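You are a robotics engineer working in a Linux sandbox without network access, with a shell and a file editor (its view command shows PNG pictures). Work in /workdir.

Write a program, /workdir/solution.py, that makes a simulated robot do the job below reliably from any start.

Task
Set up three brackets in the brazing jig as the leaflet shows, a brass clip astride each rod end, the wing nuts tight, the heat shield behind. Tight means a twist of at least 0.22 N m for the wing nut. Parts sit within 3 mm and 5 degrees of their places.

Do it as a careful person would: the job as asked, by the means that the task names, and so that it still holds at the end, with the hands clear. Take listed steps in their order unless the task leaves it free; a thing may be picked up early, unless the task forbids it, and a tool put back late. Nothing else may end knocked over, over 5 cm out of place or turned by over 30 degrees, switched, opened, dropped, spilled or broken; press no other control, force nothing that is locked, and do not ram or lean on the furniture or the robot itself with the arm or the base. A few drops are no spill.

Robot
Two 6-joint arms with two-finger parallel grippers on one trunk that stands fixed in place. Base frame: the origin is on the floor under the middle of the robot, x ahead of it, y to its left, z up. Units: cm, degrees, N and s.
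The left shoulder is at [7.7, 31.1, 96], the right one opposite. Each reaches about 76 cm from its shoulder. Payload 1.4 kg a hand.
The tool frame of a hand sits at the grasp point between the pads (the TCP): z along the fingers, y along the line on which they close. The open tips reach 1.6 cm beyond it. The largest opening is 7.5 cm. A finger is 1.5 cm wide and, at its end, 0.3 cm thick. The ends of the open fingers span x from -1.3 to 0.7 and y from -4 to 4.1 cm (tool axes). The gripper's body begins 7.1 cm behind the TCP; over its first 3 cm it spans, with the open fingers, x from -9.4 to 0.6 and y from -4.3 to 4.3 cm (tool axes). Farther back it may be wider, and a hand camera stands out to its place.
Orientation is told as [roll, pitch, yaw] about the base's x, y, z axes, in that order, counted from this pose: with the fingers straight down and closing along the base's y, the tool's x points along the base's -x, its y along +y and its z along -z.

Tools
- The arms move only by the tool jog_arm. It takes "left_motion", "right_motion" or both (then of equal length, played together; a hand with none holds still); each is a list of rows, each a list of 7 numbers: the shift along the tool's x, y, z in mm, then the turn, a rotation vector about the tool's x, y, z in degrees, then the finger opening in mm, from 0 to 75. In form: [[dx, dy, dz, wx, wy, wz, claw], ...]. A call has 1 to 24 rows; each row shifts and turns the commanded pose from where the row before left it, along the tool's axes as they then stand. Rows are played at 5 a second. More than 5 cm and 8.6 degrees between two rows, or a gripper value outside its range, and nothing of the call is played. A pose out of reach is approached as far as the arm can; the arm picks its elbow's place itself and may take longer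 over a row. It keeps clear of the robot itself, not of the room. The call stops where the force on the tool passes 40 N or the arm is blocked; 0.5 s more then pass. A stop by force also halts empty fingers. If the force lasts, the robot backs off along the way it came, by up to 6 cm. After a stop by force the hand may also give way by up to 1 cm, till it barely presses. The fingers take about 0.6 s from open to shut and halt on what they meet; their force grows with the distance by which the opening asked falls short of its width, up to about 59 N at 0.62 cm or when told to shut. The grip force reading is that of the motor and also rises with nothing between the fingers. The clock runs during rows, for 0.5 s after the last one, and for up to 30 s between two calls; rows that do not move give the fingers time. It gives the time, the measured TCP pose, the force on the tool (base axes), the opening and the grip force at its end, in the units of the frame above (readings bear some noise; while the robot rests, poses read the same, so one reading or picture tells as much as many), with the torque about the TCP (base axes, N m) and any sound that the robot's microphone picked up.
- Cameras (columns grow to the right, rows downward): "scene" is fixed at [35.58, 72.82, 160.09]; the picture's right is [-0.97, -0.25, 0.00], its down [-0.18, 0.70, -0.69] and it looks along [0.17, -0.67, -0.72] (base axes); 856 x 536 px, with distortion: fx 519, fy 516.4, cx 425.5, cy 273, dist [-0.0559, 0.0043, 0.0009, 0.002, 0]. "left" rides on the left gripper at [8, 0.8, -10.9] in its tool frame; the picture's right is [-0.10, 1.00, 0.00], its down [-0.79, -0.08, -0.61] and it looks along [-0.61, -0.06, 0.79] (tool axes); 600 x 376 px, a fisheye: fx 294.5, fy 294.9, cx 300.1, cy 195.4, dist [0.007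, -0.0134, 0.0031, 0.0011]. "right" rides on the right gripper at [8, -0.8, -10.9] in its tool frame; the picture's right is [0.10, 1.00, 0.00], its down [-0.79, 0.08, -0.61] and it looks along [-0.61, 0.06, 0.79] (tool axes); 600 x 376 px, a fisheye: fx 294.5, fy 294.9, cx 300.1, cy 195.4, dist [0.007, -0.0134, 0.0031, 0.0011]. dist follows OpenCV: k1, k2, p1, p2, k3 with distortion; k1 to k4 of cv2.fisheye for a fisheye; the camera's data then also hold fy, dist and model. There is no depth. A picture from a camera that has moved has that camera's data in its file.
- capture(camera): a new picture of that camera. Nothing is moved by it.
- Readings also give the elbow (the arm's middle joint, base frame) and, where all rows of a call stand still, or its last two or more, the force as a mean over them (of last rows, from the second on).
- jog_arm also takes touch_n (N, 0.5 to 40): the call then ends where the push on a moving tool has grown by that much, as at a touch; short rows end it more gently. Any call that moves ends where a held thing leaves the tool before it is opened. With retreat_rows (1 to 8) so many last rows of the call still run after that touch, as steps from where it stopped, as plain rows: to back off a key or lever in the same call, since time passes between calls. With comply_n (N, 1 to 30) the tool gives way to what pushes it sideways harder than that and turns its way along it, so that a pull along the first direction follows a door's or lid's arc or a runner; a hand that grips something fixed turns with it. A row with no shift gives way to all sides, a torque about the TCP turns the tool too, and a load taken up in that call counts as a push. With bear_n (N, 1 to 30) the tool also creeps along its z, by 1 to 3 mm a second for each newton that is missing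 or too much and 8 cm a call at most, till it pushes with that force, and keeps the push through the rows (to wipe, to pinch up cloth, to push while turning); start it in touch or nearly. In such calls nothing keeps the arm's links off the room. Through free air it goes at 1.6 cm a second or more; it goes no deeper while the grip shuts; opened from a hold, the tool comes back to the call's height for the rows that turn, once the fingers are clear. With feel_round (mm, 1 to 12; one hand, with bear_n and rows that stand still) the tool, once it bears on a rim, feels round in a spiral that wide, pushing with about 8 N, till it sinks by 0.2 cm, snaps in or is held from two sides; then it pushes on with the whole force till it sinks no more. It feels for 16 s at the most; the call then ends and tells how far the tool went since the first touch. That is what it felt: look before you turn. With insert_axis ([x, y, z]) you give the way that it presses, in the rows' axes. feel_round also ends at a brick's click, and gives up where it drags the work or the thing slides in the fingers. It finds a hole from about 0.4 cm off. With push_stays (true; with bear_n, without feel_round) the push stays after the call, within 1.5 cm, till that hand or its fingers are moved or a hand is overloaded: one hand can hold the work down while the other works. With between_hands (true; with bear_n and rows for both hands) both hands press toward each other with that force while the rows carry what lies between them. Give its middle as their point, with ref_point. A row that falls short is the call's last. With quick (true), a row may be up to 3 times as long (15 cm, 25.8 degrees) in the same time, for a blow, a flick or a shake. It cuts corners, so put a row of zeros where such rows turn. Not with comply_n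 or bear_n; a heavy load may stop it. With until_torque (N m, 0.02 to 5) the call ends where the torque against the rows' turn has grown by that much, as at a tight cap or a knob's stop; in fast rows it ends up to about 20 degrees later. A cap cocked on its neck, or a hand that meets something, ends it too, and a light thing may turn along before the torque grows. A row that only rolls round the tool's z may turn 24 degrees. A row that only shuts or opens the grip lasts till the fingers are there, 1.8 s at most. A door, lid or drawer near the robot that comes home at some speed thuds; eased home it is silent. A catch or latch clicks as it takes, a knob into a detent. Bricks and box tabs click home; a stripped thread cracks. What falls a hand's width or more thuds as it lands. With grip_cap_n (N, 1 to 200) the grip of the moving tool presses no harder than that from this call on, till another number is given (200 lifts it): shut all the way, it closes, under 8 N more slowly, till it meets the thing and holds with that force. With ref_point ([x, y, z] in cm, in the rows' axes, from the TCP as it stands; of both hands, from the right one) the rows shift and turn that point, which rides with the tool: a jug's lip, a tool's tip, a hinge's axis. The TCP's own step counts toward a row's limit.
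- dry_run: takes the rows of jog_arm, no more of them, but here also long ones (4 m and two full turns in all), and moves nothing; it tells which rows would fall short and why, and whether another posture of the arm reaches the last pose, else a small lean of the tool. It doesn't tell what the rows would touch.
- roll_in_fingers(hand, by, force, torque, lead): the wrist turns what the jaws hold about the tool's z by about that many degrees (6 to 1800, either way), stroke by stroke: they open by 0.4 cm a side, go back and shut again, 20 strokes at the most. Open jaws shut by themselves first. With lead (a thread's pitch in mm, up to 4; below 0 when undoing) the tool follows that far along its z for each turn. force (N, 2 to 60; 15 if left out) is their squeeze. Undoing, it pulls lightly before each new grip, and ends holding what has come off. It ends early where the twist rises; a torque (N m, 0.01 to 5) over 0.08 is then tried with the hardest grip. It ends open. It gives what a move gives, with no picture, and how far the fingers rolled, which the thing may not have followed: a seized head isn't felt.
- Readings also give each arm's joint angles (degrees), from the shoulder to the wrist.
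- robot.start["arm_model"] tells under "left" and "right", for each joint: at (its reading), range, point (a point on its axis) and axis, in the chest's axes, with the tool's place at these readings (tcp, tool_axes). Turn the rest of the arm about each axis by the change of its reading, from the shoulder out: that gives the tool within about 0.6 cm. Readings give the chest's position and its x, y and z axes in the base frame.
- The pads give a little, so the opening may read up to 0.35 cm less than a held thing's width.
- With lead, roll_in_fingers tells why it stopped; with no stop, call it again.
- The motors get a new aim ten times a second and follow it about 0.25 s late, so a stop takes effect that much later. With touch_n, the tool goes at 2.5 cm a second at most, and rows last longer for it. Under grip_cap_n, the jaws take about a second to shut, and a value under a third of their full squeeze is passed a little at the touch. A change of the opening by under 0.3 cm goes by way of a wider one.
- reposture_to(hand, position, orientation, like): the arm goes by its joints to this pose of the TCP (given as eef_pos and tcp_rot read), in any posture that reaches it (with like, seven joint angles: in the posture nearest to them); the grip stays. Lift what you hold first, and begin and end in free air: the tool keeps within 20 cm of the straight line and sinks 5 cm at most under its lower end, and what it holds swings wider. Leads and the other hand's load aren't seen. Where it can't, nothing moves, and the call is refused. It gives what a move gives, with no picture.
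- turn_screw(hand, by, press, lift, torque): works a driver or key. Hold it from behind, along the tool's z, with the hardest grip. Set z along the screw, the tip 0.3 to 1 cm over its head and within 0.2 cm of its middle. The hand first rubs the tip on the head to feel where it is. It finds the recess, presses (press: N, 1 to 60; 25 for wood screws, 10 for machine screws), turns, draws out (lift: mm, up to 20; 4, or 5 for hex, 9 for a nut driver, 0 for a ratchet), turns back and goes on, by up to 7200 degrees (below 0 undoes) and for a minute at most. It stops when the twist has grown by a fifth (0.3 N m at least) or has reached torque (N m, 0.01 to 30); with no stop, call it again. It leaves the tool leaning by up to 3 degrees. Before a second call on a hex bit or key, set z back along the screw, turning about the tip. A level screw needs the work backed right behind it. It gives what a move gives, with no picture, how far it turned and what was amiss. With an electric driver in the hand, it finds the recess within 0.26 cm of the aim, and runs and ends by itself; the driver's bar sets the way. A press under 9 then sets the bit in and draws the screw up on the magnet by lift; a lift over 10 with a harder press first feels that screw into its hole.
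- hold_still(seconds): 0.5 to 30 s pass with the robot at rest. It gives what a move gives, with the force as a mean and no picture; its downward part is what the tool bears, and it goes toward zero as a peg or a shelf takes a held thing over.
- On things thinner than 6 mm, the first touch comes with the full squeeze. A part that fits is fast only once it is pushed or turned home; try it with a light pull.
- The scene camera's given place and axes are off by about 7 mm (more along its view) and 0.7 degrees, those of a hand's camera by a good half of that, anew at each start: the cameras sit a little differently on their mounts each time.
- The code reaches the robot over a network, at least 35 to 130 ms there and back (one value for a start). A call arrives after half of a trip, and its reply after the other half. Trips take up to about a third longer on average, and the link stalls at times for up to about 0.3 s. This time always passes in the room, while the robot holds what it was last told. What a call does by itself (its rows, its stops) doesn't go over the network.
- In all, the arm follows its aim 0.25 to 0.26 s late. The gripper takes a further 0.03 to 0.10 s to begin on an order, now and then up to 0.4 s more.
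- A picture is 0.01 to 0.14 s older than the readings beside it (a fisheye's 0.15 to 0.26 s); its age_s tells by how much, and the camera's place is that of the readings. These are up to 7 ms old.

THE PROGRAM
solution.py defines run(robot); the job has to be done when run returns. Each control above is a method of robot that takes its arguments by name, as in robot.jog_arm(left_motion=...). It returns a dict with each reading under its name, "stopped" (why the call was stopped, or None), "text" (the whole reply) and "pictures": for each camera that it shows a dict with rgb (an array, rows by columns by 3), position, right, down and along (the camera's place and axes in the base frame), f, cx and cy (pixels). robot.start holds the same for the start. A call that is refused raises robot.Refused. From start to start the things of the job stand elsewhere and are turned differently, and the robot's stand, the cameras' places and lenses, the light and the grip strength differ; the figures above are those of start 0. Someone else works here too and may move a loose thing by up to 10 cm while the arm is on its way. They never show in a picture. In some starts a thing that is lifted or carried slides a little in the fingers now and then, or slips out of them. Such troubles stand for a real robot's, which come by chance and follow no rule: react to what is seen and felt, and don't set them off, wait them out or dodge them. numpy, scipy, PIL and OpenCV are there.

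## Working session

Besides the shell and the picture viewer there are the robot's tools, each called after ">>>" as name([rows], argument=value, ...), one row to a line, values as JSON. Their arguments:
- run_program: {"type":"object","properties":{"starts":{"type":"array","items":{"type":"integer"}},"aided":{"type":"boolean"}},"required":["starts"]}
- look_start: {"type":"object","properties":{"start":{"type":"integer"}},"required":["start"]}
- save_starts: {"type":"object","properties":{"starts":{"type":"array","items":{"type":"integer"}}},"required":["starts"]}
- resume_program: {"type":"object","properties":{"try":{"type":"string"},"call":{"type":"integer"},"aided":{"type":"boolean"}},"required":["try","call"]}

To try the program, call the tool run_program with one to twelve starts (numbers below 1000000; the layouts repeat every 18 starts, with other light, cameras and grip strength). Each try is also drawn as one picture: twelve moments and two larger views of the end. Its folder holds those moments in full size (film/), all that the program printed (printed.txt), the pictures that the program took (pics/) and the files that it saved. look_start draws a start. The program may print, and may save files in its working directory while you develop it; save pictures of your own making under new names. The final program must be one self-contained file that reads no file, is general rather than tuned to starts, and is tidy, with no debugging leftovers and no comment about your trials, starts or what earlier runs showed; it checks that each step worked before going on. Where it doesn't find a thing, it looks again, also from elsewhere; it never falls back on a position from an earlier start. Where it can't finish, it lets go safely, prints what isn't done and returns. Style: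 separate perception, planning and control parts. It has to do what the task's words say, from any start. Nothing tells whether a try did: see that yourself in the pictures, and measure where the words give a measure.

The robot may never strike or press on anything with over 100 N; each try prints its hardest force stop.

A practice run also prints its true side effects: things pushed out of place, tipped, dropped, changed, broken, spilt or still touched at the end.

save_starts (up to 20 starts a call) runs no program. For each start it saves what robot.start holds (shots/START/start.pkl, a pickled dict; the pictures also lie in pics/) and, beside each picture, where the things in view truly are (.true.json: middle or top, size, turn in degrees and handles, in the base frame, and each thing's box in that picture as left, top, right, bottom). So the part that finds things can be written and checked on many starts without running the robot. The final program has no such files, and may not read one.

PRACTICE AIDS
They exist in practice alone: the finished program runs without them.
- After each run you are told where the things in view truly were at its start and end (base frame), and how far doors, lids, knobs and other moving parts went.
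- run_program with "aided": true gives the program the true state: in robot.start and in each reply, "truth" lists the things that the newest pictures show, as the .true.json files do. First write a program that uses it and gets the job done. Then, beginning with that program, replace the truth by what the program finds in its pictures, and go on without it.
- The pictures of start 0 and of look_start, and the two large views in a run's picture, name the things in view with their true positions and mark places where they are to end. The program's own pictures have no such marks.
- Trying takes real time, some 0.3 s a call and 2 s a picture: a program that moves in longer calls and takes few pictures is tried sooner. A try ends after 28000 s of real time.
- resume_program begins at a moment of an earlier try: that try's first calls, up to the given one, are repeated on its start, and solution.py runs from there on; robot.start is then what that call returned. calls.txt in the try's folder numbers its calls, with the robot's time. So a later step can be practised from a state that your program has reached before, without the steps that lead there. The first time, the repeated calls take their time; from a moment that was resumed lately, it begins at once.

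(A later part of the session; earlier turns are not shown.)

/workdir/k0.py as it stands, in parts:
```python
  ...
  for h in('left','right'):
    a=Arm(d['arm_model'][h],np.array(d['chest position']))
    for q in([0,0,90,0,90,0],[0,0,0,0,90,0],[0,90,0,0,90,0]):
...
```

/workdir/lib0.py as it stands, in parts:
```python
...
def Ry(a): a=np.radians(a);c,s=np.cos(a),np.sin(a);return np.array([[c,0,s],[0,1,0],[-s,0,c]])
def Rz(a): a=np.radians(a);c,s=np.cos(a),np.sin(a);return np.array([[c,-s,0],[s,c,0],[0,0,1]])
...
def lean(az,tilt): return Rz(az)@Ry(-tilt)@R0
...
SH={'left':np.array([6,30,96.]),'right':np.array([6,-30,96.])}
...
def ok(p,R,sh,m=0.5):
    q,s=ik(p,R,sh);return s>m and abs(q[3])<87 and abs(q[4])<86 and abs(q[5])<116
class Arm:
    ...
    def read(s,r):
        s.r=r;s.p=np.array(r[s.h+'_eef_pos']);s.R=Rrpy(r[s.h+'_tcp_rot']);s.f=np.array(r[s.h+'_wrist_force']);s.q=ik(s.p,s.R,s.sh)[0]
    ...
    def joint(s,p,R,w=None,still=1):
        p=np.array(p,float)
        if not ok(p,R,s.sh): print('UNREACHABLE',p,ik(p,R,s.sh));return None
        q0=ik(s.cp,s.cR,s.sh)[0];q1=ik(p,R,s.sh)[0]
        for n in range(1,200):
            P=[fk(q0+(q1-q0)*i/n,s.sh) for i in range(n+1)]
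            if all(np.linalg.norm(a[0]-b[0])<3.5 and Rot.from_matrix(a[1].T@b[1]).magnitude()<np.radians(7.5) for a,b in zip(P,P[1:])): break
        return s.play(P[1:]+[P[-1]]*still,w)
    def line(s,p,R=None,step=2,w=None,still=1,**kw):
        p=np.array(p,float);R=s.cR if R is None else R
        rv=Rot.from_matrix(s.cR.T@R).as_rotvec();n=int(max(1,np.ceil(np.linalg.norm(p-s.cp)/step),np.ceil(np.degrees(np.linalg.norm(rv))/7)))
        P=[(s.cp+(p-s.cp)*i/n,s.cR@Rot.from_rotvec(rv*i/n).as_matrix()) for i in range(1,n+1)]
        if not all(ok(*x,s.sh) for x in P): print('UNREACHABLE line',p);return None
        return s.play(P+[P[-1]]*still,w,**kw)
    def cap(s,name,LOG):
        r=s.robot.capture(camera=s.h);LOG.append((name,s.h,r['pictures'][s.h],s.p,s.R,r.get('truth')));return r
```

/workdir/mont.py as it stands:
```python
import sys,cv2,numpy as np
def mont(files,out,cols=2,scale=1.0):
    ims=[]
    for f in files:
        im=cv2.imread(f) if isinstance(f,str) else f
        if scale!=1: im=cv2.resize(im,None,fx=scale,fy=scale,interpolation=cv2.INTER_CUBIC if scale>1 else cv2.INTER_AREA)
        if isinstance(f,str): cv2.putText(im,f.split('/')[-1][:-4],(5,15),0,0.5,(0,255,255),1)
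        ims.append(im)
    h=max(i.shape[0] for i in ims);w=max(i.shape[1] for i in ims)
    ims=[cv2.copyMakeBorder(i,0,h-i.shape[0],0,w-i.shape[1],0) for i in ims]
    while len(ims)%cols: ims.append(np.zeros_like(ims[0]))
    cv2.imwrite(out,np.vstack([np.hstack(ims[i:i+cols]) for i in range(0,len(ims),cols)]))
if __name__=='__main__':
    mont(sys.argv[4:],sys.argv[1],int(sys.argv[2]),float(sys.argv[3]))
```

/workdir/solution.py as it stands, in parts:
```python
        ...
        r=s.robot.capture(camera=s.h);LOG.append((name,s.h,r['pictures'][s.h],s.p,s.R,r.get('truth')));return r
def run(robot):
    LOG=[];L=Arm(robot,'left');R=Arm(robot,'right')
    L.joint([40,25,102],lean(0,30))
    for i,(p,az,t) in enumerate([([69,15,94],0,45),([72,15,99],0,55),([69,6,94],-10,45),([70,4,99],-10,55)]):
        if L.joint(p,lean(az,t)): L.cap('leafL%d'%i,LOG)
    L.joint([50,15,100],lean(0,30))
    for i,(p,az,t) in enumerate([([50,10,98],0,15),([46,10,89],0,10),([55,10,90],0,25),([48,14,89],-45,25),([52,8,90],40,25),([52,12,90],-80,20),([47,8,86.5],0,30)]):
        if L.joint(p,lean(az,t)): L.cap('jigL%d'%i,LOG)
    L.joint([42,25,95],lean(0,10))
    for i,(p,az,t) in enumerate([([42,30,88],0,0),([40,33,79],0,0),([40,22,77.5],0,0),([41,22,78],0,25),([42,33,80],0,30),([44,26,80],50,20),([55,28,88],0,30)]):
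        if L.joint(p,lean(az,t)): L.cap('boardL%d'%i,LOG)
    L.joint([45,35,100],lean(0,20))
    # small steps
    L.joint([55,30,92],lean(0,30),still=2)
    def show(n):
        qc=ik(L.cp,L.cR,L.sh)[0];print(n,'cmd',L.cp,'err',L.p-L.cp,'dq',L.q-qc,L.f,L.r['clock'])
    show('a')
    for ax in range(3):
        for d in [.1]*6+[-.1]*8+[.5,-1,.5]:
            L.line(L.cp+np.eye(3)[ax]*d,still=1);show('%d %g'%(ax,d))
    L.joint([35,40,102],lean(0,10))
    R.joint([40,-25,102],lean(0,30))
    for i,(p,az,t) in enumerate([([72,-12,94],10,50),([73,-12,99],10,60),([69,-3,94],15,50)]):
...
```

View /workdir/v/a.png

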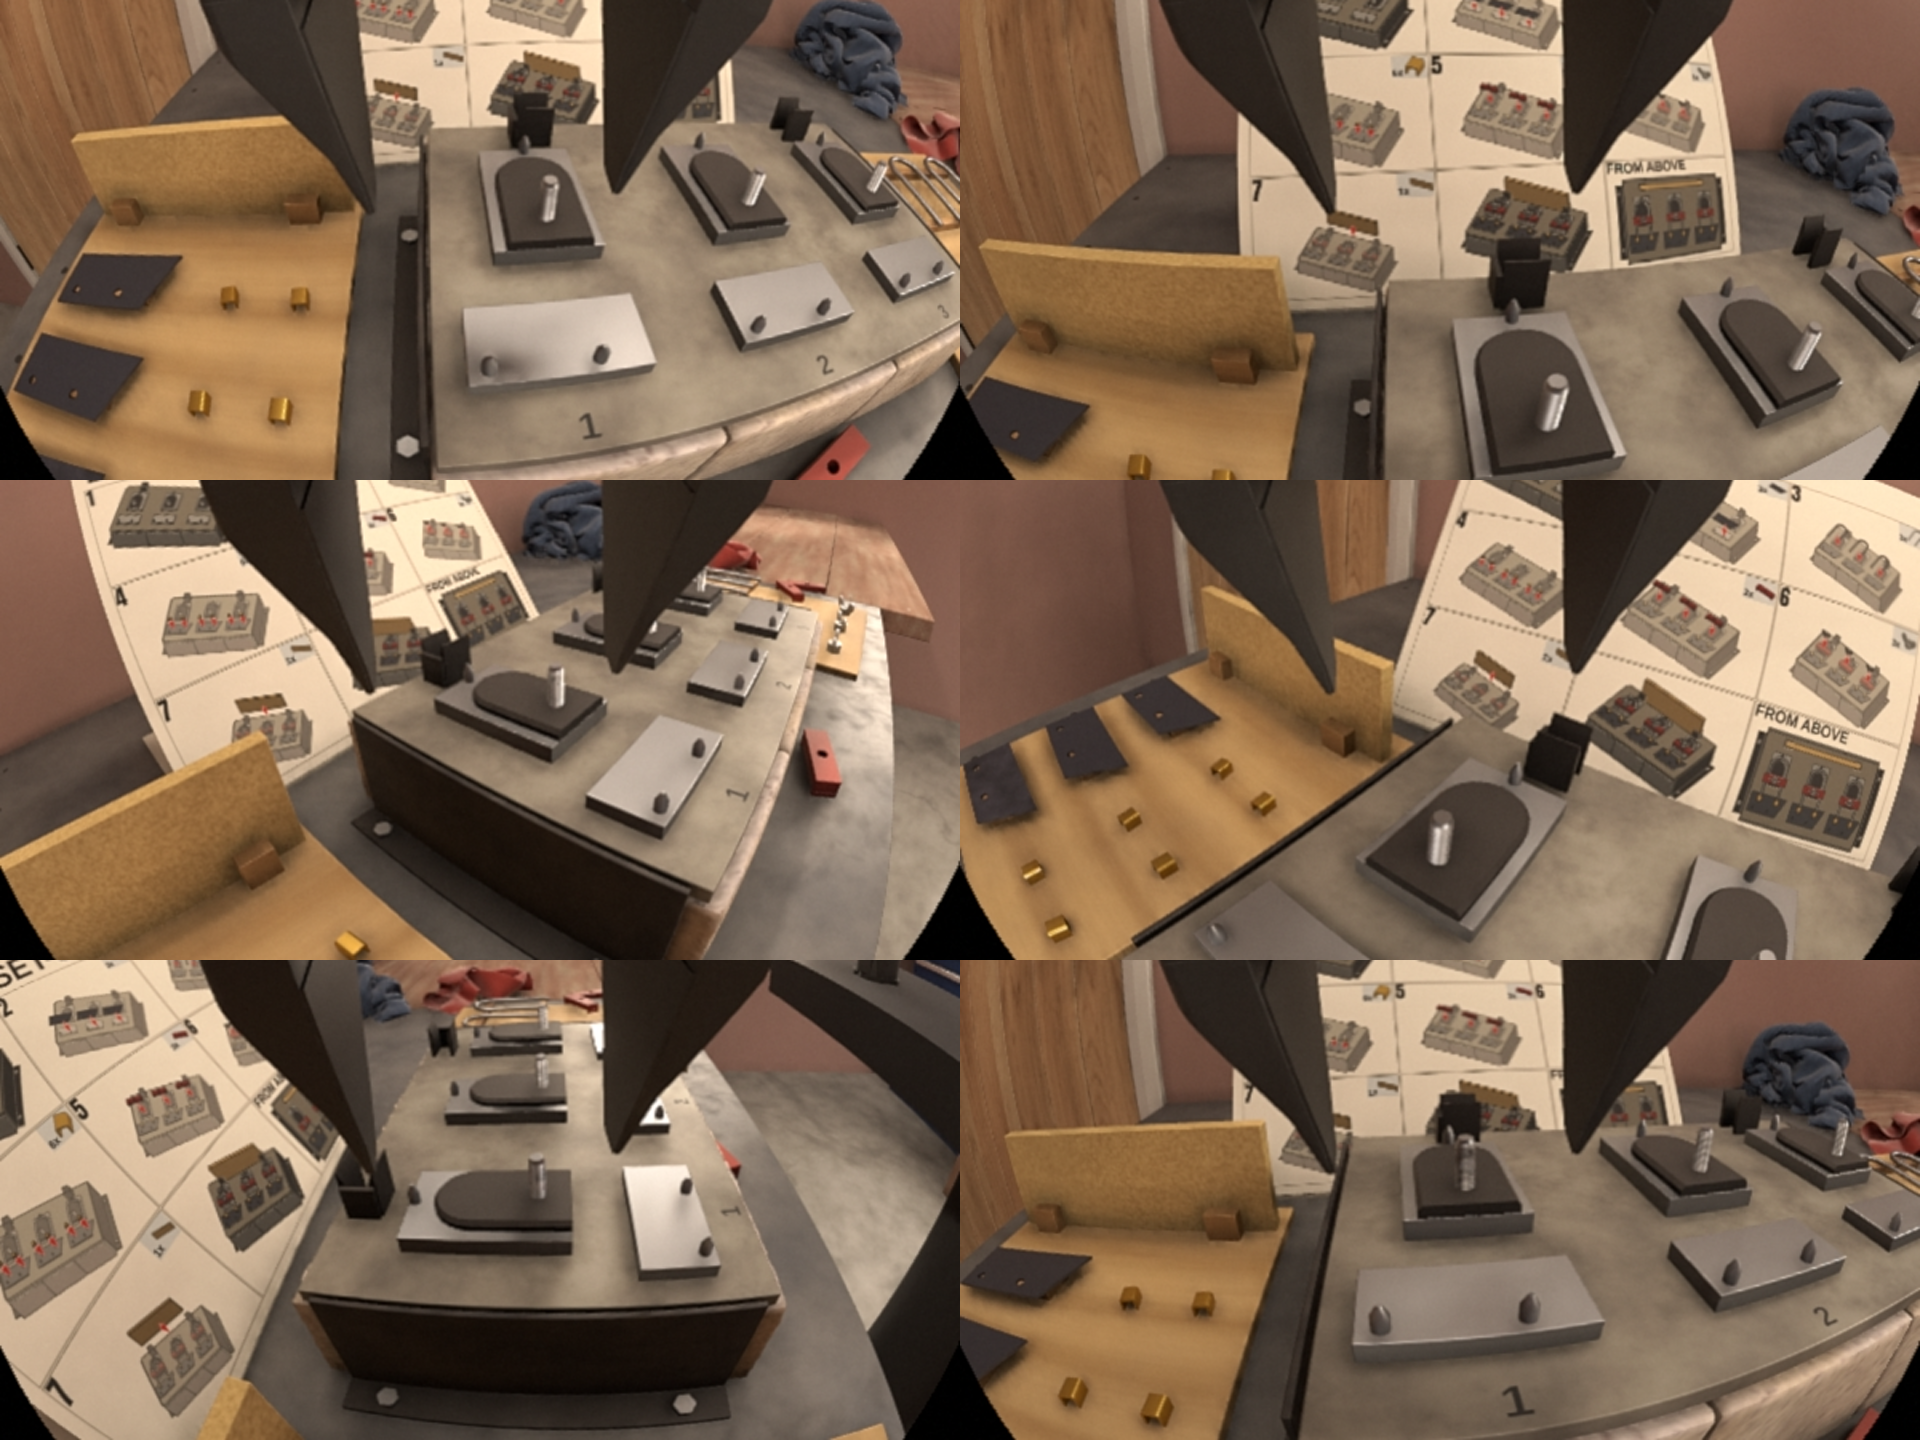

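View /workdir/v/b.png

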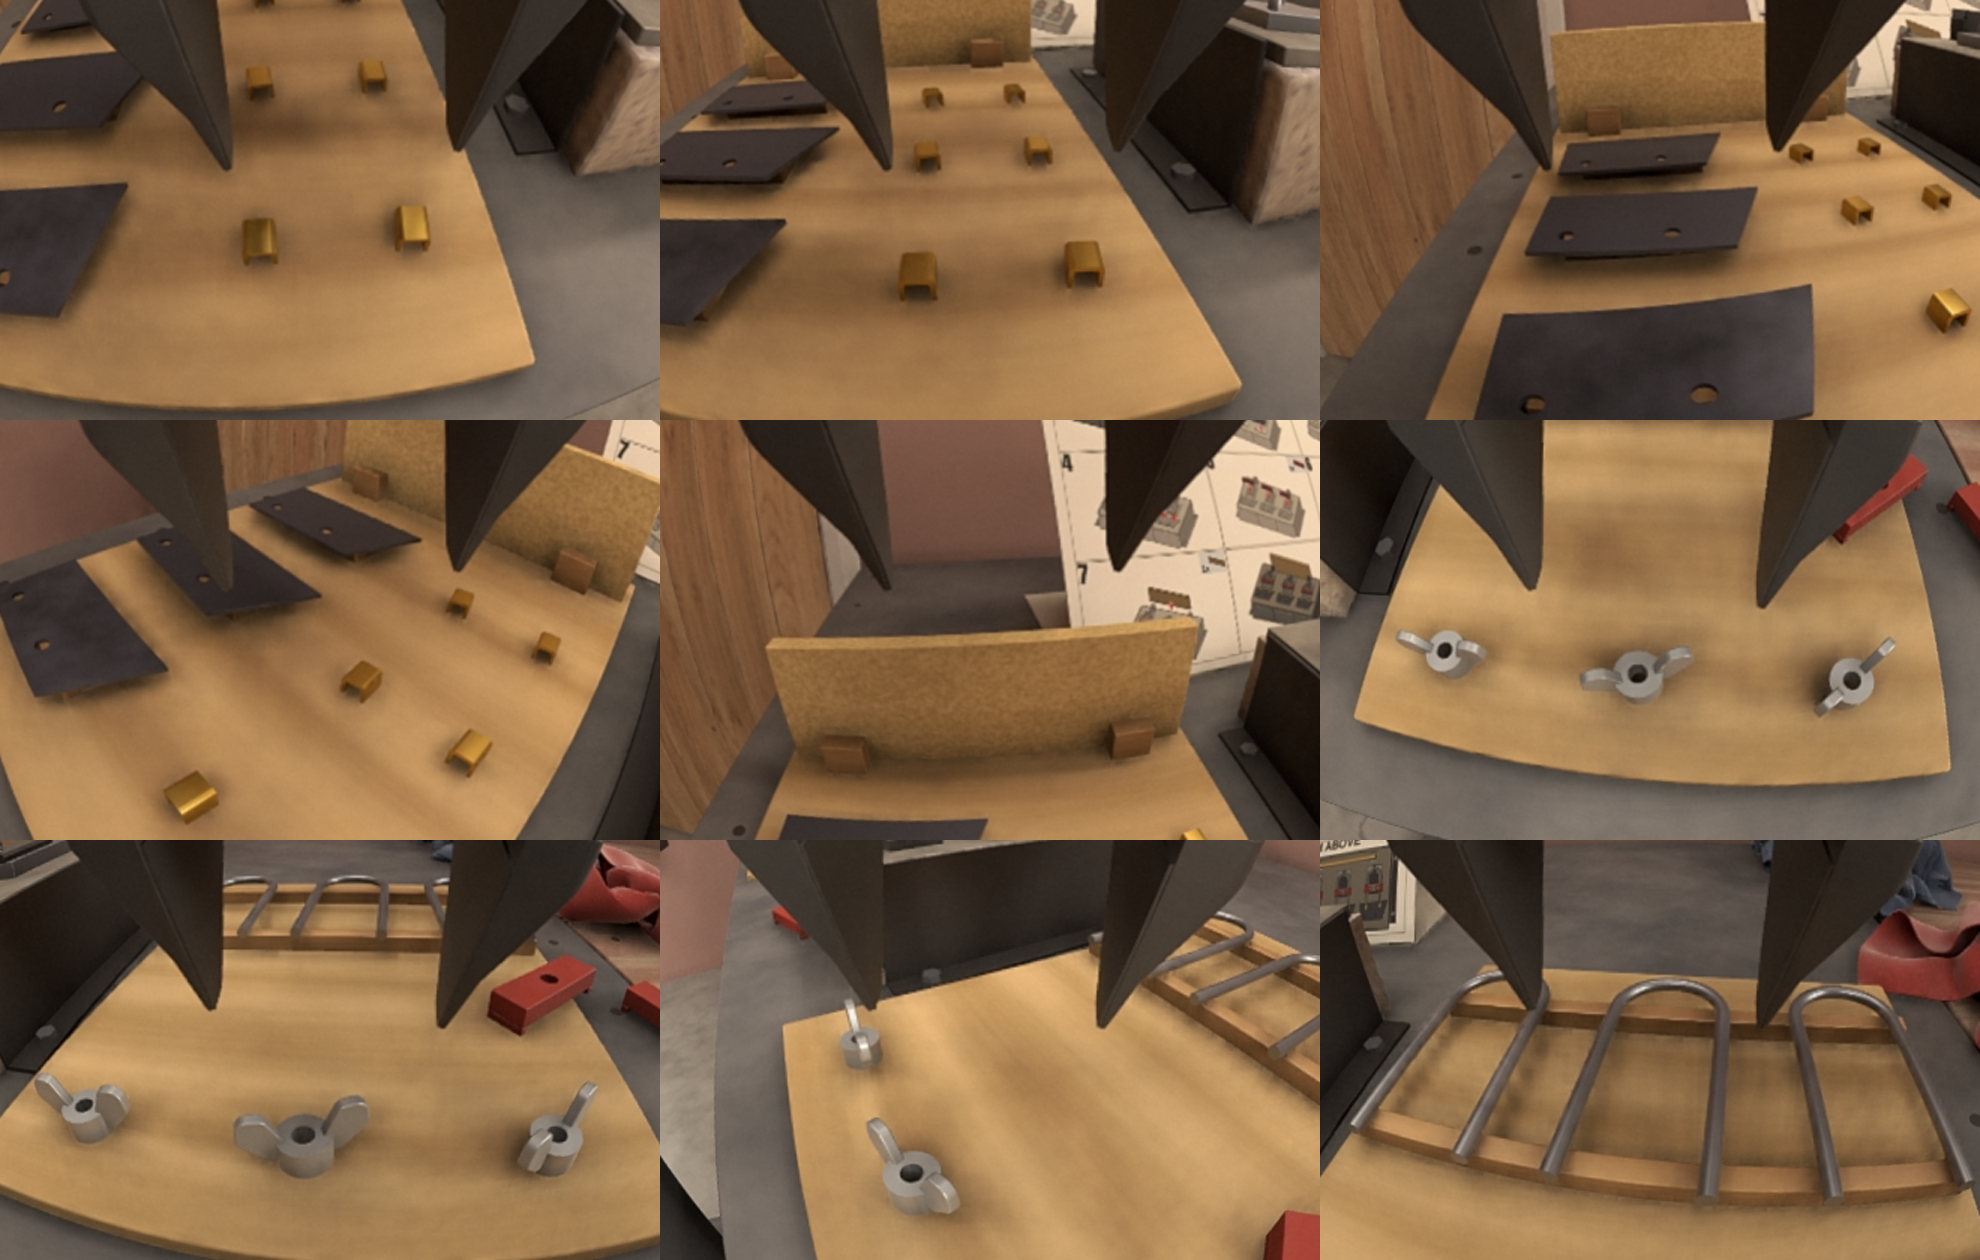

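```bash
cd /workdir; cat > e2.py <<'EOF'
CAM={'left':(np.array([8,.8,-10.9]),np.array([[-.10,1,0],[-.79,-.08,-.61],[-.61,-.06,.79]]).T),'right':(np.array([8,-.8,-10.9]),np.array([[.10,1,0],[-.79,.08,-.61],[-.61,.06,.79]]).T)}
BODY=np.array([[0,4,1.6],[0,-4,1.6],[-9.4,4.3,-7.1],[-9.4,-4.3,-7.1],[10,3,-9],[10,-3,-9],[10,0,-13],[0,6,-7],[0,-6,-7]])
def view(h,T,o,n,seed=0):
    rng=np.random.default_rng(seed);best=(1e9,);c,Rc=CAM[h];x0=None
    for it in range(12000):
        if it<5000 or x0 is None: x=np.array([*(T+n*rng.uniform(2,20)+rng.normal(0,7,3)),rng.uniform(-70,70),rng.uniform(0,80)])
        else: x=x0+rng.normal(0,1,5)*[1,1,1,4,4]*rng.choice([1,.3])
        p=x[:3];R=lean(x[3],x[4]);P=p+BODY@R.T
        if ((P-o)@n).min()<2.5 or P[:,2].min()<78 or P[(P[:,0]<63),2].min(initial=99)<89: continue
        v=(R@Rc).T@(T-p-R@c);d=np.linalg.norm(v);a=np.degrees(np.arctan2(v[1],v[2]));b=np.degrees(np.arctan2(v[0],v[2]))
        if not(-27<a<-17 and abs(b)<25) and not (-27<a<5 and abs(b)<4): continue
        cost=d/np.sqrt(max(.05,-(T-p-R@c)@n/d))
        if cost<best[0] and ok(p,R,SH[h],.8): best=(cost,d,x);x0=x
    return best
EOF
python3 - <<'EOF'
import pickle,numpy as np,cv2,sys
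exec(open('/workdir/lib0.py').read());exec(open('/workdir/e2.py').read())
from scipy.optimize import least_squares
d=pickle.load(open('/workdir/shots/8/start.pkl','rb'));p=d['pictures']['scene']
K=np.array([[p['f'],0,p['cx']],[0,p['fy'],p['cy']],[0,0,1]]);R=np.array([p['right'],p['down'],p['along']])
def pr(P): return cv2.projectPoints((P-p['position'])@R.T,np.zeros(3),np.zeros(3),K,p['dist'])[0][:,0]
def cor(x):
    A=Rz(x[2])@Ry(x[3]);o=np.array([x[0],x[1],74]);return o,A,np.array([o,o+A@[0,0,x[4]],o+A@[0,-41,x[4]]])
r=least_squares(lambda x:(pr(cor(x)[2])-[[268,305],[192,197],[339,86]]).ravel(),[64,20,0,30,31]);print(r.x,r.fun)
o,A,_=cor(r.x);n=-A[:,0];out=[]
for name,u,v in[('above',.82,.15),('done',.5,.15),('p7',.18,.15),('p4',.18,.44),('p5',.5,.44),('p6',.82,.44),('p2',.5,.72),('p3',.82,.72)]:
    T=o+A@[0,-41*u,r.x[4]*v]
    b=min([view(h,T,o,n)+(h,) for h in SH],key=lambda b:b[0]);print(name,T,b);out.append((name,b[3],[round(float(t),1) for t in b[2]]))
open('/workdir/e2.py','w').write('V='+repr(out)+'''
def run(robot):
    LOG=[];A={h:Arm(robot,h) for h in SH}
    for h in A:
        a=A[h];s=1 if h=='left' else -1
        for name,hh,x in V:
            if hh!=h: continue
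            a.joint([50,15*s,101],lean(0,35))
            R=lean(x[3],x[4]);a.joint(np.array(x[:3])+[-5,0,6],R);a.joint(x[:3],R,still=2)
            for i in range(3 if name in('above','p4') else 1):
                a.cap(name+str(i),LOG);a.line(a.cp+[-.1,.2*s,.15],still=2)
            a.joint(np.array(x[:3])+[-5,0,6],R)
        a.joint([35,40*s,102],lean(0,10))
    pickle.dump(LOG,open('log.pkl','wb'))
''')
EOF
cat lib0.py e2.py > solution.py
```

```text
[67.03 22.56  4.49 28.86 29.34] [-0.28  0.36  0.6  -0.51 -0.38  0.3 ]
above [ 71.78 -10.79  77.85] (np.float64(23.17575522792564), np.float64(23.01274050216274), array([ 67.05, -14.8 ,  89.07,  -5.05,  42.12]), 'right')
done [70.76  2.29 77.85] (np.float64(24.71948404775724), np.float64(24.18308107188615), array([ 64.38,   3.51,  89.52, -12.76,  44.13]), 'left')
p7 [69.73 15.37 77.85] (np.float64(21.776750381181973), np.float64(21.35581736030268), array([ 66.05,  13.84,  88.11, -15.04,  38.1 ]), 'left')
p4 [73.82 15.69 85.31] (np.float64(16.928793424970554), np.float64(16.64355043722014), array([ 69.61,  10.46,  91.48, -33.44,  52.27]), 'left')
p5 [74.85  2.62 85.31] (np.float64(19.846929320230252), np.float64(19.220645473931153), array([70.76,  6.53, 93.31, -0.64, 60.64]), 'left')
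p6 [ 75.88 -10.46  85.31] (np.float64(18.240778355414868), np.float64(17.99786285897274), array([ 73.2 , -14.74,  93.01,  -1.14,  59.24]), 'right')
p2 [78.8   2.93 92.5 ] (np.float64(14.77785167389365), np.float64(11.618794386270583), array([ 77.09,   2.77,  98.18,  -4.16, 101.46]), 'left')
p3 [ 79.83 -10.15  92.5 ] (np.float64(13.393834487350498), np.float64(10.035323994223809), array([ 79.34, -12.43,  99.16,   1.48, 107.17]), 'right')
```

>>> run_program(starts=[8])

```text
start 8: the program ran to its end; ended at 83 s after 58 calls; force stops 0; side effects: none; picture: runs/004_start8/film.png
truly, at the start (base frame, cm): sheet offcut middle [36.5, 33.6, 75.9], turned -88.0 degrees; bent rod middle [57.3, -30.9, 76.2], turned -93.0 degrees; clamp strap middle [45.3, -48.4, 75.6], turned 123.0 degrees; brass clip middle [37.1, 24.3, 75.3], turned -90.0 degrees; brass clip middle [37.1, 19.5, 75.3], turned -97.0 degrees; sheet offcut middle [44.5, 33.6, 75.9], turned -93.0 degrees; bent rod middle [56.7, -39.1, 76.2], turned -96.0 degrees; clamp strap middle [36.8, -8.6, 74.7], turned -72.0 degrees; brass clip middle [44.6, 24.3, 75.3], turned -83.0 degrees; brass clip middle [44.6, 19.5, 75.3], turned -90.0 degrees; sheet offcut middle [52.5, 33.7, 75.9], turned -89.0 degrees; bent rod middle [56.2, -47.3, 76.2], turned -92.0 degrees; clamp strap middle [43.1, -55.8, 74.7], turned -158.0 degrees; brass clip middle [52.1, 24.4, 75.3], turned -76.0 degrees; brass clip middle [52.1, 19.6, 75.3], turned -83.0 degrees; heat shield middle [61.0, 28.6, 78.7], turned -90.0 degrees
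truly, at the end (base frame, cm): sheet offcut middle [36.5, 33.6, 75.9], turned -88.0 degrees; bent rod middle [57.3, -30.9, 76.2], turned -93.0 degrees; clamp strap middle [45.3, -48.4, 75.6], turned 123.0 degrees; brass clip middle [37.1, 24.3, 75.3], turned -90.0 degrees; brass clip middle [37.1, 19.5, 75.3], turned -97.0 degrees; sheet offcut middle [44.5, 33.6, 75.9], turned -93.0 degrees; bent rod middle [56.7, -39.1, 76.2], turned -96.0 degrees; clamp strap middle [36.8, -8.6, 74.7], turned -72.0 degrees; brass clip middle [44.6, 24.3, 75.3], turned -83.0 degrees; sheet offcut middle [52.5, 33.7, 75.9], turned -89.0 degrees; bent rod middle [56.2, -47.3, 76.2], turned -92.0 degrees; clamp strap middle [43.1, -55.8, 74.7], turned -158.0 degrees; brass clip middle [52.1, 24.4, 75.3], turned -76.0 degrees; heat shield middle [61.0, 28.6, 78.7], turned -90.0 degrees; wing nut middle [37.4, -30.3, 75.9], turned -94.0 degrees; wing nut middle [36.9, -37.7, 75.9], turned -74.0 degrees
```

```bash
cd /workdir; cat runs/004_start8/printed.txt; cat > leaf.py <<'EOF'
import pickle,cv2,numpy as np
from lib0 import *
from mont import mont
LOG=pickle.load(open('runs/004_start8/log.pkl','rb'));D={l[0]:l[2] for l in LOG}
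def proj(p,P):
    c=(P-p['position'])@np.array([p['right'],p['down'],p['along']]).T
    r=np.hypot(c[...,0],c[...,1]);t=np.arctan2(r,c[...,2]);k=p['dist'];td=t*(1+k[0]*t**2+k[1]*t**4+k[2]*t**6+k[3]*t**8)
    return np.stack([p['f']*td*c[...,0]/r+p['cx'],p['fy']*td*c[...,1]/r+p['cy']],-1)
A=Rz(4.49)@Ry(28.86);o=np.array([67.03,22.56,74])
def rect(name,u,v,S=40,W=16,H=12):
    X,Y=np.meshgrid(-41*u+W/2-np.arange(W*S)/S,29.3*v+H/2-np.arange(H*S)/S)
    uv=proj(D[name],o+X[...,None]*A[:,1]+Y[...,None]*A[:,2]).astype(np.float32)
    return cv2.remap(D[name]['rgb'][...,::-1].copy(),uv[...,0],uv[...,1],cv2.INTER_LANCZOS4)
if __name__=='__main__':
  mont([rect(n+'0',u,v) for n,u,v in[('p2',.5,.72),('p3',.82,.72),('p4',.18,.44),('p5',.5,.44),('p6',.82,.44),('above',.82,.15)]],'v/a.png',3)
EOF
python3 leaf.py
```

```text
(no output)
```

View /workdir/v/a.png

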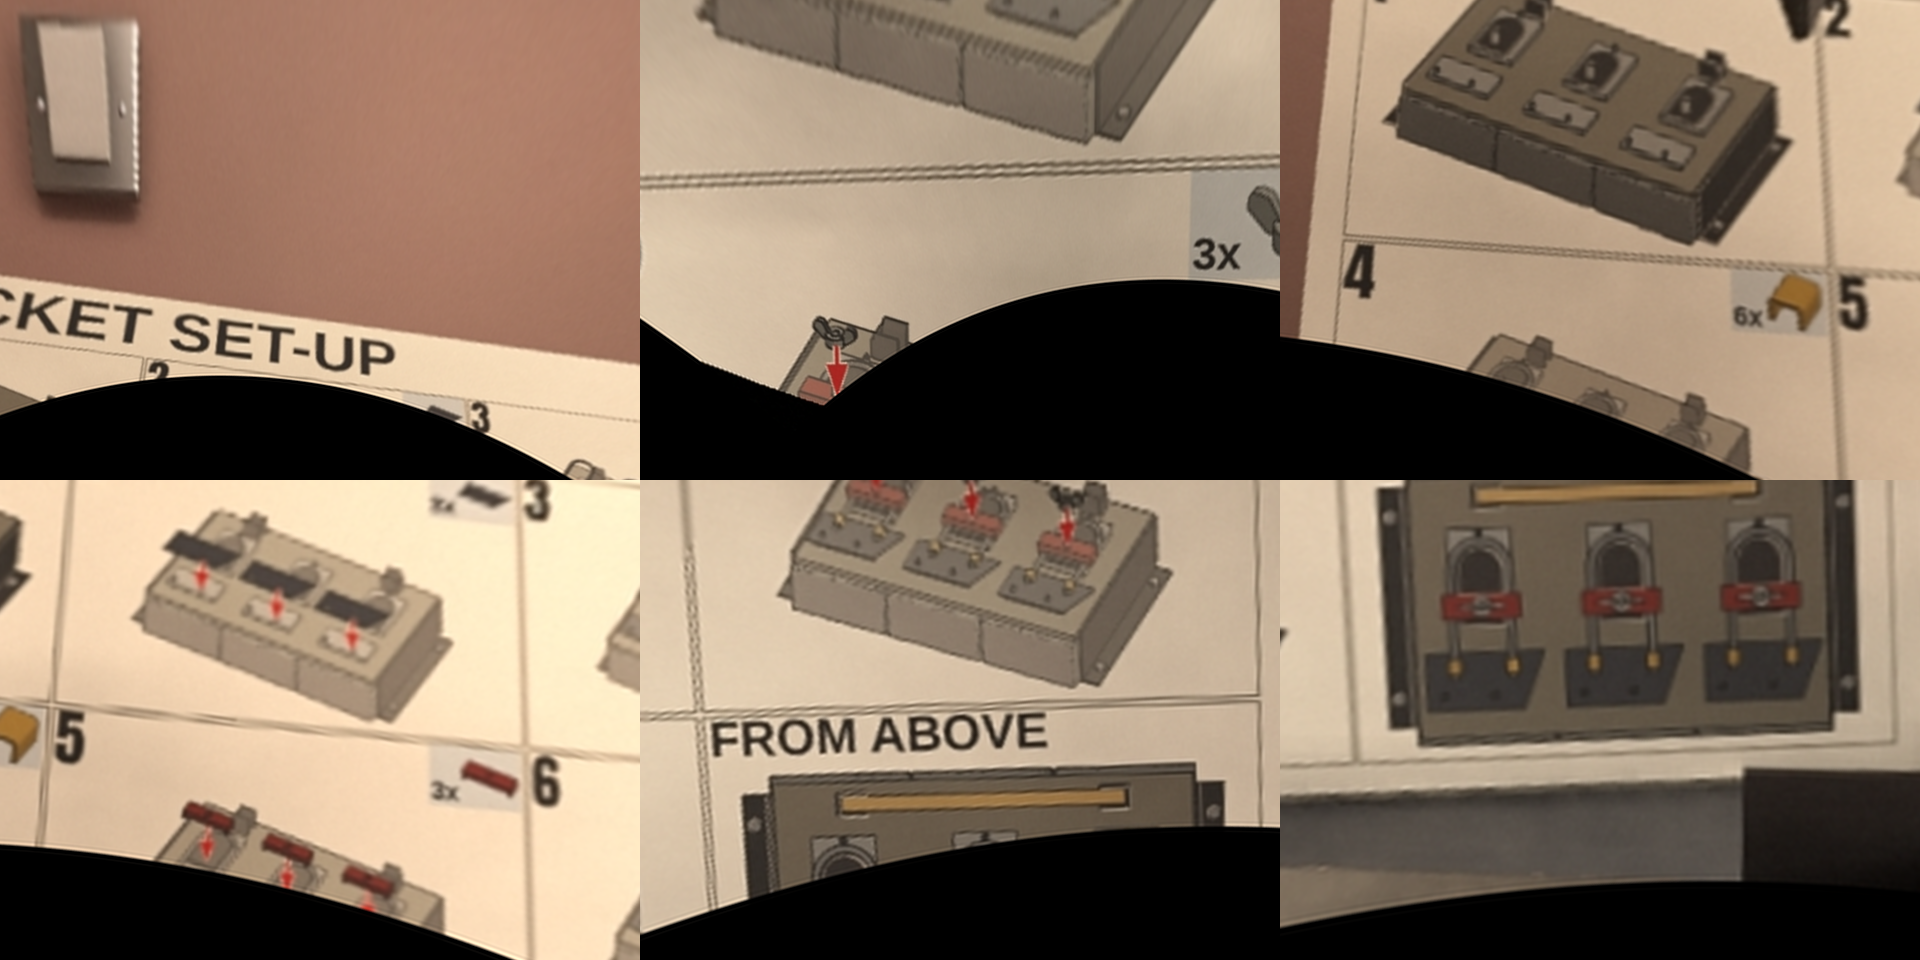

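```bash
cd /workdir; python3 - <<'EOF'
from leaf import *
def stack(names,u,v,S,W,H):
    ims=[rect(n,u,v,S,W,H).astype(np.float32) for n in names];g=lambda i:cv2.cvtColor(i,cv2.COLOR_BGR2GRAY)
    out=[ims[0]]
    for im in ims[1:]:
        sh=cv2.phaseCorrelate(g(ims[0]),g(im))[0];M=np.float32([[1,0,sh[0]],[0,1,sh[1]]])
        _,M=cv2.findTransformECC(g(ims[0]),g(im),M,cv2.MOTION_AFFINE)
        out.append(cv2.warpAffine(im,M,im.shape[1::-1],flags=cv2.WARP_INVERSE_MAP|cv2.INTER_LANCZOS4,borderMode=cv2.BORDER_REPLICATE))
    m=np.mean(out,0);m=m+1.2*(m-cv2.GaussianBlur(m,(0,0),S/14));return np.clip(m*1.35,0,255).astype(np.uint8)
a=stack(['above0','above1','above2'],.83,.295,120,13,8.5);cv2.imwrite('v/above.png',a)
mont([rect('p70',.18,.5,70,14,10),rect('done0',.5,.25,70,14,10)],'v/b.png',2)
EOF
```

```text
(no output)
```

View /workdir/v/above.png

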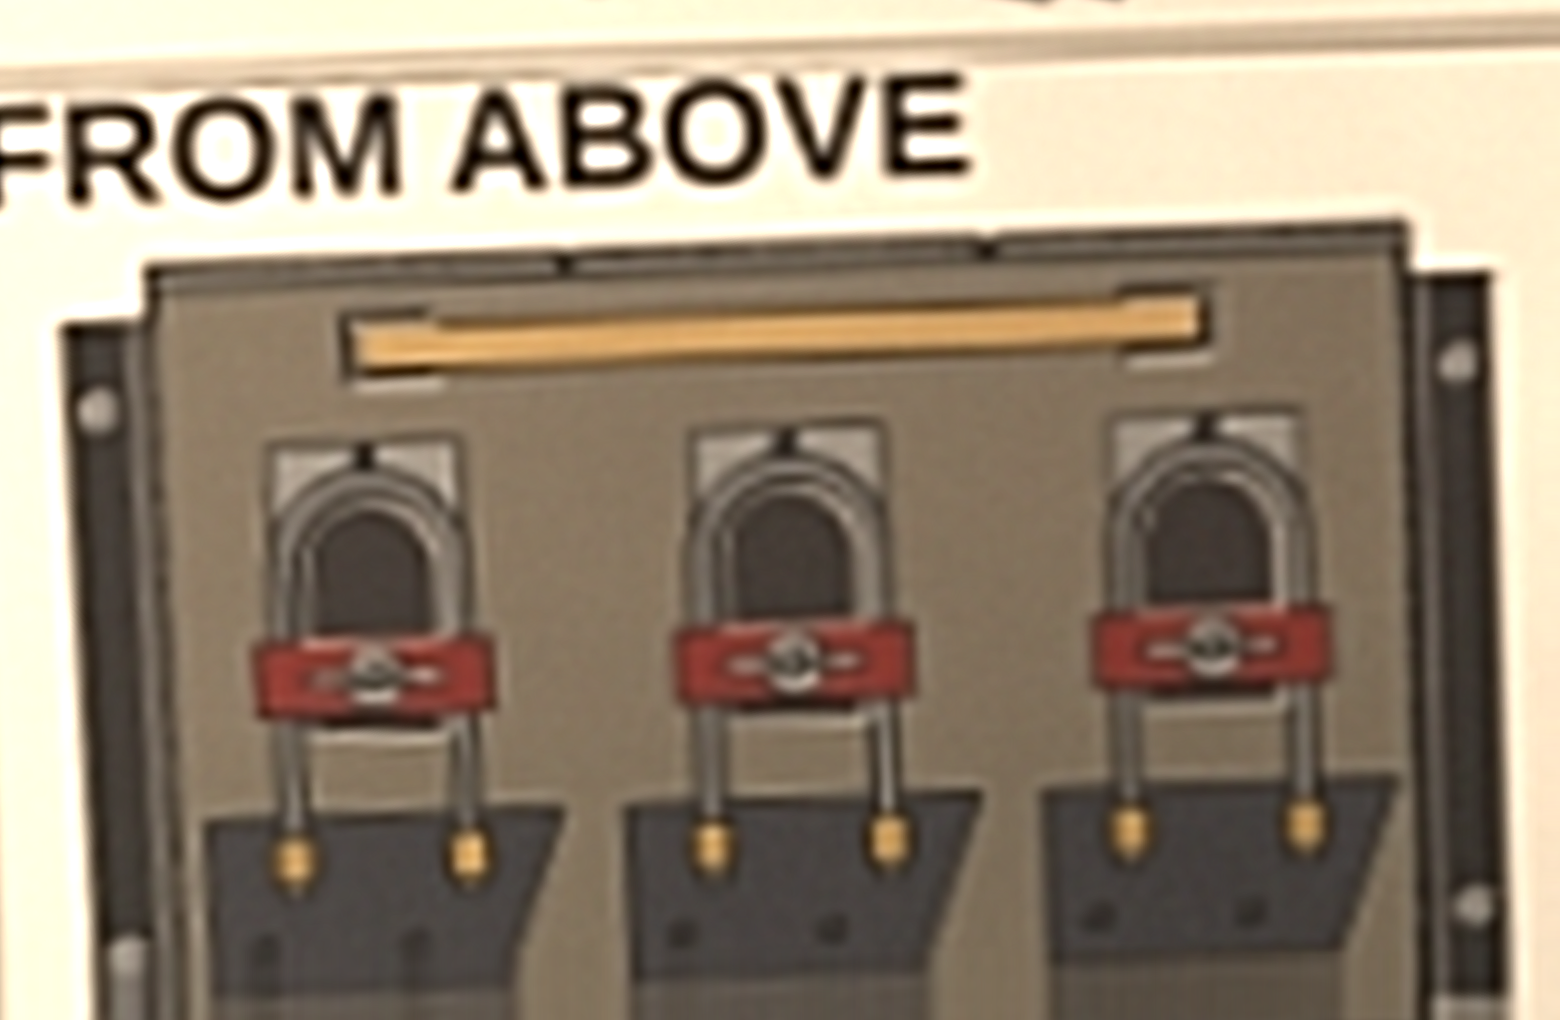

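View /workdir/v/b.png

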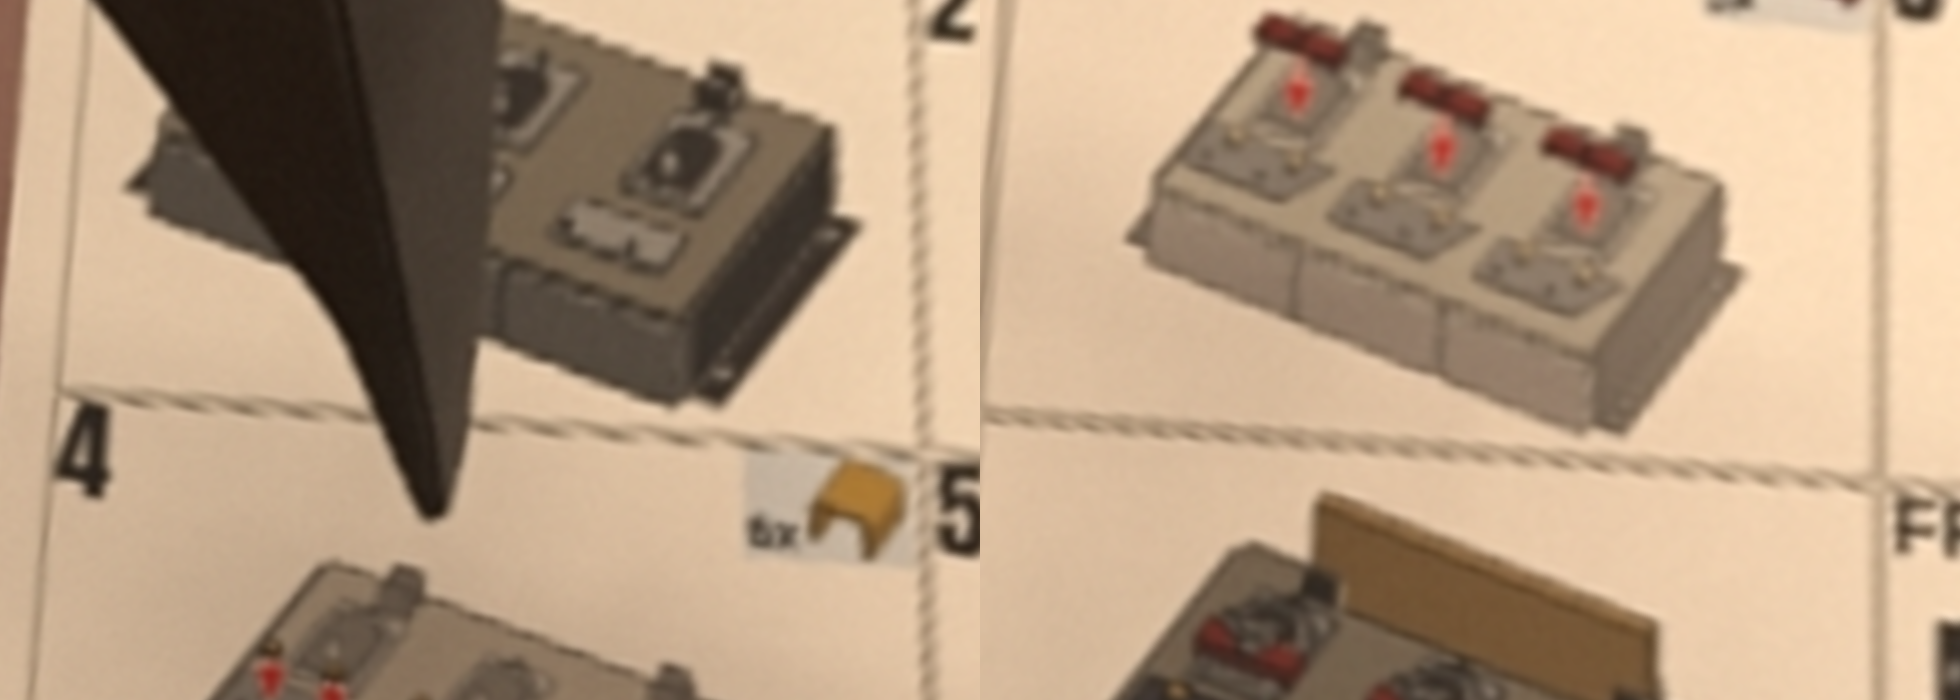

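```bash
cd /workdir; cat > ba0.py <<'EOF'
import pickle,cv2,numpy as np
from lib0 import *
from scipy.optimize import least_squares
LOG,_,_=pickle.load(open('runs/003_start8/log.pkl','rb'));D={l[0]:l[2] for l in LOG}
def projc(p,c):
    r=np.hypot(c[...,0],c[...,1]);t=np.arctan2(r,c[...,2]);k=p['dist'];td=t*(1+k[0]*t**2+k[1]*t**4+k[2]*t**6+k[3]*t**8)
    return np.stack([p['f']*td*c[...,0]/r+p['cx'],p['fy']*td*c[...,1]/r+p['cy']],-1)
obs={'jigL1':((0,0),'s1BL 463 307 s1BR 634 294 s1FR 654 365 s1FL 469 388 r1BL 479 151 r1BR 568 149 r1FR 604 246 r1FL 492 250 s2BL 713 283 s2BR 820 262 s2FR 853 309 s2FL 742 338 t1 550 178 t2 759 172 t3 884 166 s3BL 864 251 s3FL 898 290 r2BL 661 144 r2FL 728 233 r2FR 788 221 j1FL 438 469'),
'jigL3':((0,480),'s1BL 587 792 s1BR 657 715 s1FR 722 734 s1FL 663 826 r1BL 435 699 r1FL 552 747 r1FR 607 705 t1 555 668 s2BL 688 679 s2BR 722 639 s2FR 768 645 s2FL 741 692 j1FL 712 895 j1BL 356 709'),
'jigL5':((0,960),'s1BL 638 1271 s1BR 624 1168 s1FR 689 1165 s1FL 719 1266 r1BL 399 1238 r1FL 572 1241 r1FR 571 1170 r1BR 417 1172 t1 537 1156 t2 542 1056 j1FL 779 1295 j1BL 305 1292'),
'jigL6':((960,960),'s1BL 1358 1270 s1BR 1570 1256 s1FR 1604 1320 s1FL 1353 1347 r1FL 1404 1221 r1FR 1533 1214 t1 1465 1138 s2BL 1669 1243 s2BR 1802 1219 s2FR 1843 1261 s2FL 1719 1291 t2 1703 1129 t3 1843 1121'),
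'jigL2':((960,0),'r1BL 1455 318 r1BR 1564 312 r1FR 1622 455 t1 1555 381 t2 1814 327 r2BL 1680 298 r2FL 1768 410 r2FR 1843 380 j1BL 1391 281'),
'jigL4':((960,480),'r1FL 1356 857 r1FR 1469 930 r1BR 1565 794 r1BL 1467 758 t1 1441 818 r2BL 1696 856 r2BR 1797 885 j1BL 1457 720')}
names='sB sF sL sR rB rF rW rz tz jF jB jL jz'.split();g0=[-4.5,-8.2,4,-3,6.5,-1.35,2.7,.2,3,-10.3,10.3,17,-.8]
def pt(n,g):
    g=dict(zip(names,g));y=(2-int(n[1]))*11.5
    if n[0]=='t': return [0,y,g['tz']]
    if n[0]=='s': return [g['s'+n[2]],y+g['s'+n[3]],0]
    if n[0]=='j': return [g['j'+n[2]],g['jL'],g['jz']]
    return [g['r'+n[2]],y+g['rW']*(1 if n[3]=='L' else -1),g['rz']]
O=np.array([50,-2.5,83.])
def cam(k,x):
    p=D[k];return p['position']+x[:3],Rot.from_rotvec(x[3:],degrees=True).as_matrix()@np.array([p['right'],p['down'],p['along']]).T
def res(x):
    out=[]
    for i,(k,(t,s)) in enumerate(obs.items()):
        s=s.split();P=np.array([pt(n,x[36:]) for n in s[::3]])+O
        uv=np.array([[599.5-(float(a)-t[0]+.5)/1.6,299.5-(float(b)-t[1]+.5)/1.6] for a,b in zip(s[1::3],s[2::3])])
        c,R=cam(k,x[6*i:6*i+6]);out.append((projc(D[k],(P-c)@R)-uv).ravel())
    return np.concatenate(out)
r=least_squares(res,np.r_[np.zeros(36),g0],loss='soft_l1');print(np.abs(r.fun).mean(),np.abs(r.fun).max())
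print({n:round(float(v),2) for n,v in zip(names,r.x[36:])})
C={}
for i,k in enumerate(obs): print(k,r.x[6*i:6*i+6]);c,R=cam(k,r.x[6*i:6*i+6]);C[k]=(c-O,R)
pickle.dump(C,open('cams0.pkl','wb'))
EOF
python3 ba0.py
```

```text
0.8755553718427173 6.012341278254127
{'sB': -4.43, 'sF': -7.91, 'sL': 4.18, 'sR': -3.03, 'rB': 6.42, 'rF': -1.56, 'rW': 2.53, 'rz': 0.17, 'tz': 2.82, 'jF': -10.81, 'jB': 10.6, 'jL': 16.97, 'jz': -0.87}
jigL1 [-1.83  2.95  0.17 -2.79 -4.81  1.02]
jigL3 [-1.74  2.79  0.77 -1.05 -4.92  2.17]
jigL5 [-1.75  2.89  0.85 -0.93 -5.49  2.37]
jigL6 [-1.6   2.9   0.58 -3.44 -3.72  0.01]
jigL2 [-2.18  2.54  0.27 -2.47 -5.38  1.42]
jigL4 [-2.11  2.55  0.18 -3.15 -6.28 -0.14]
```

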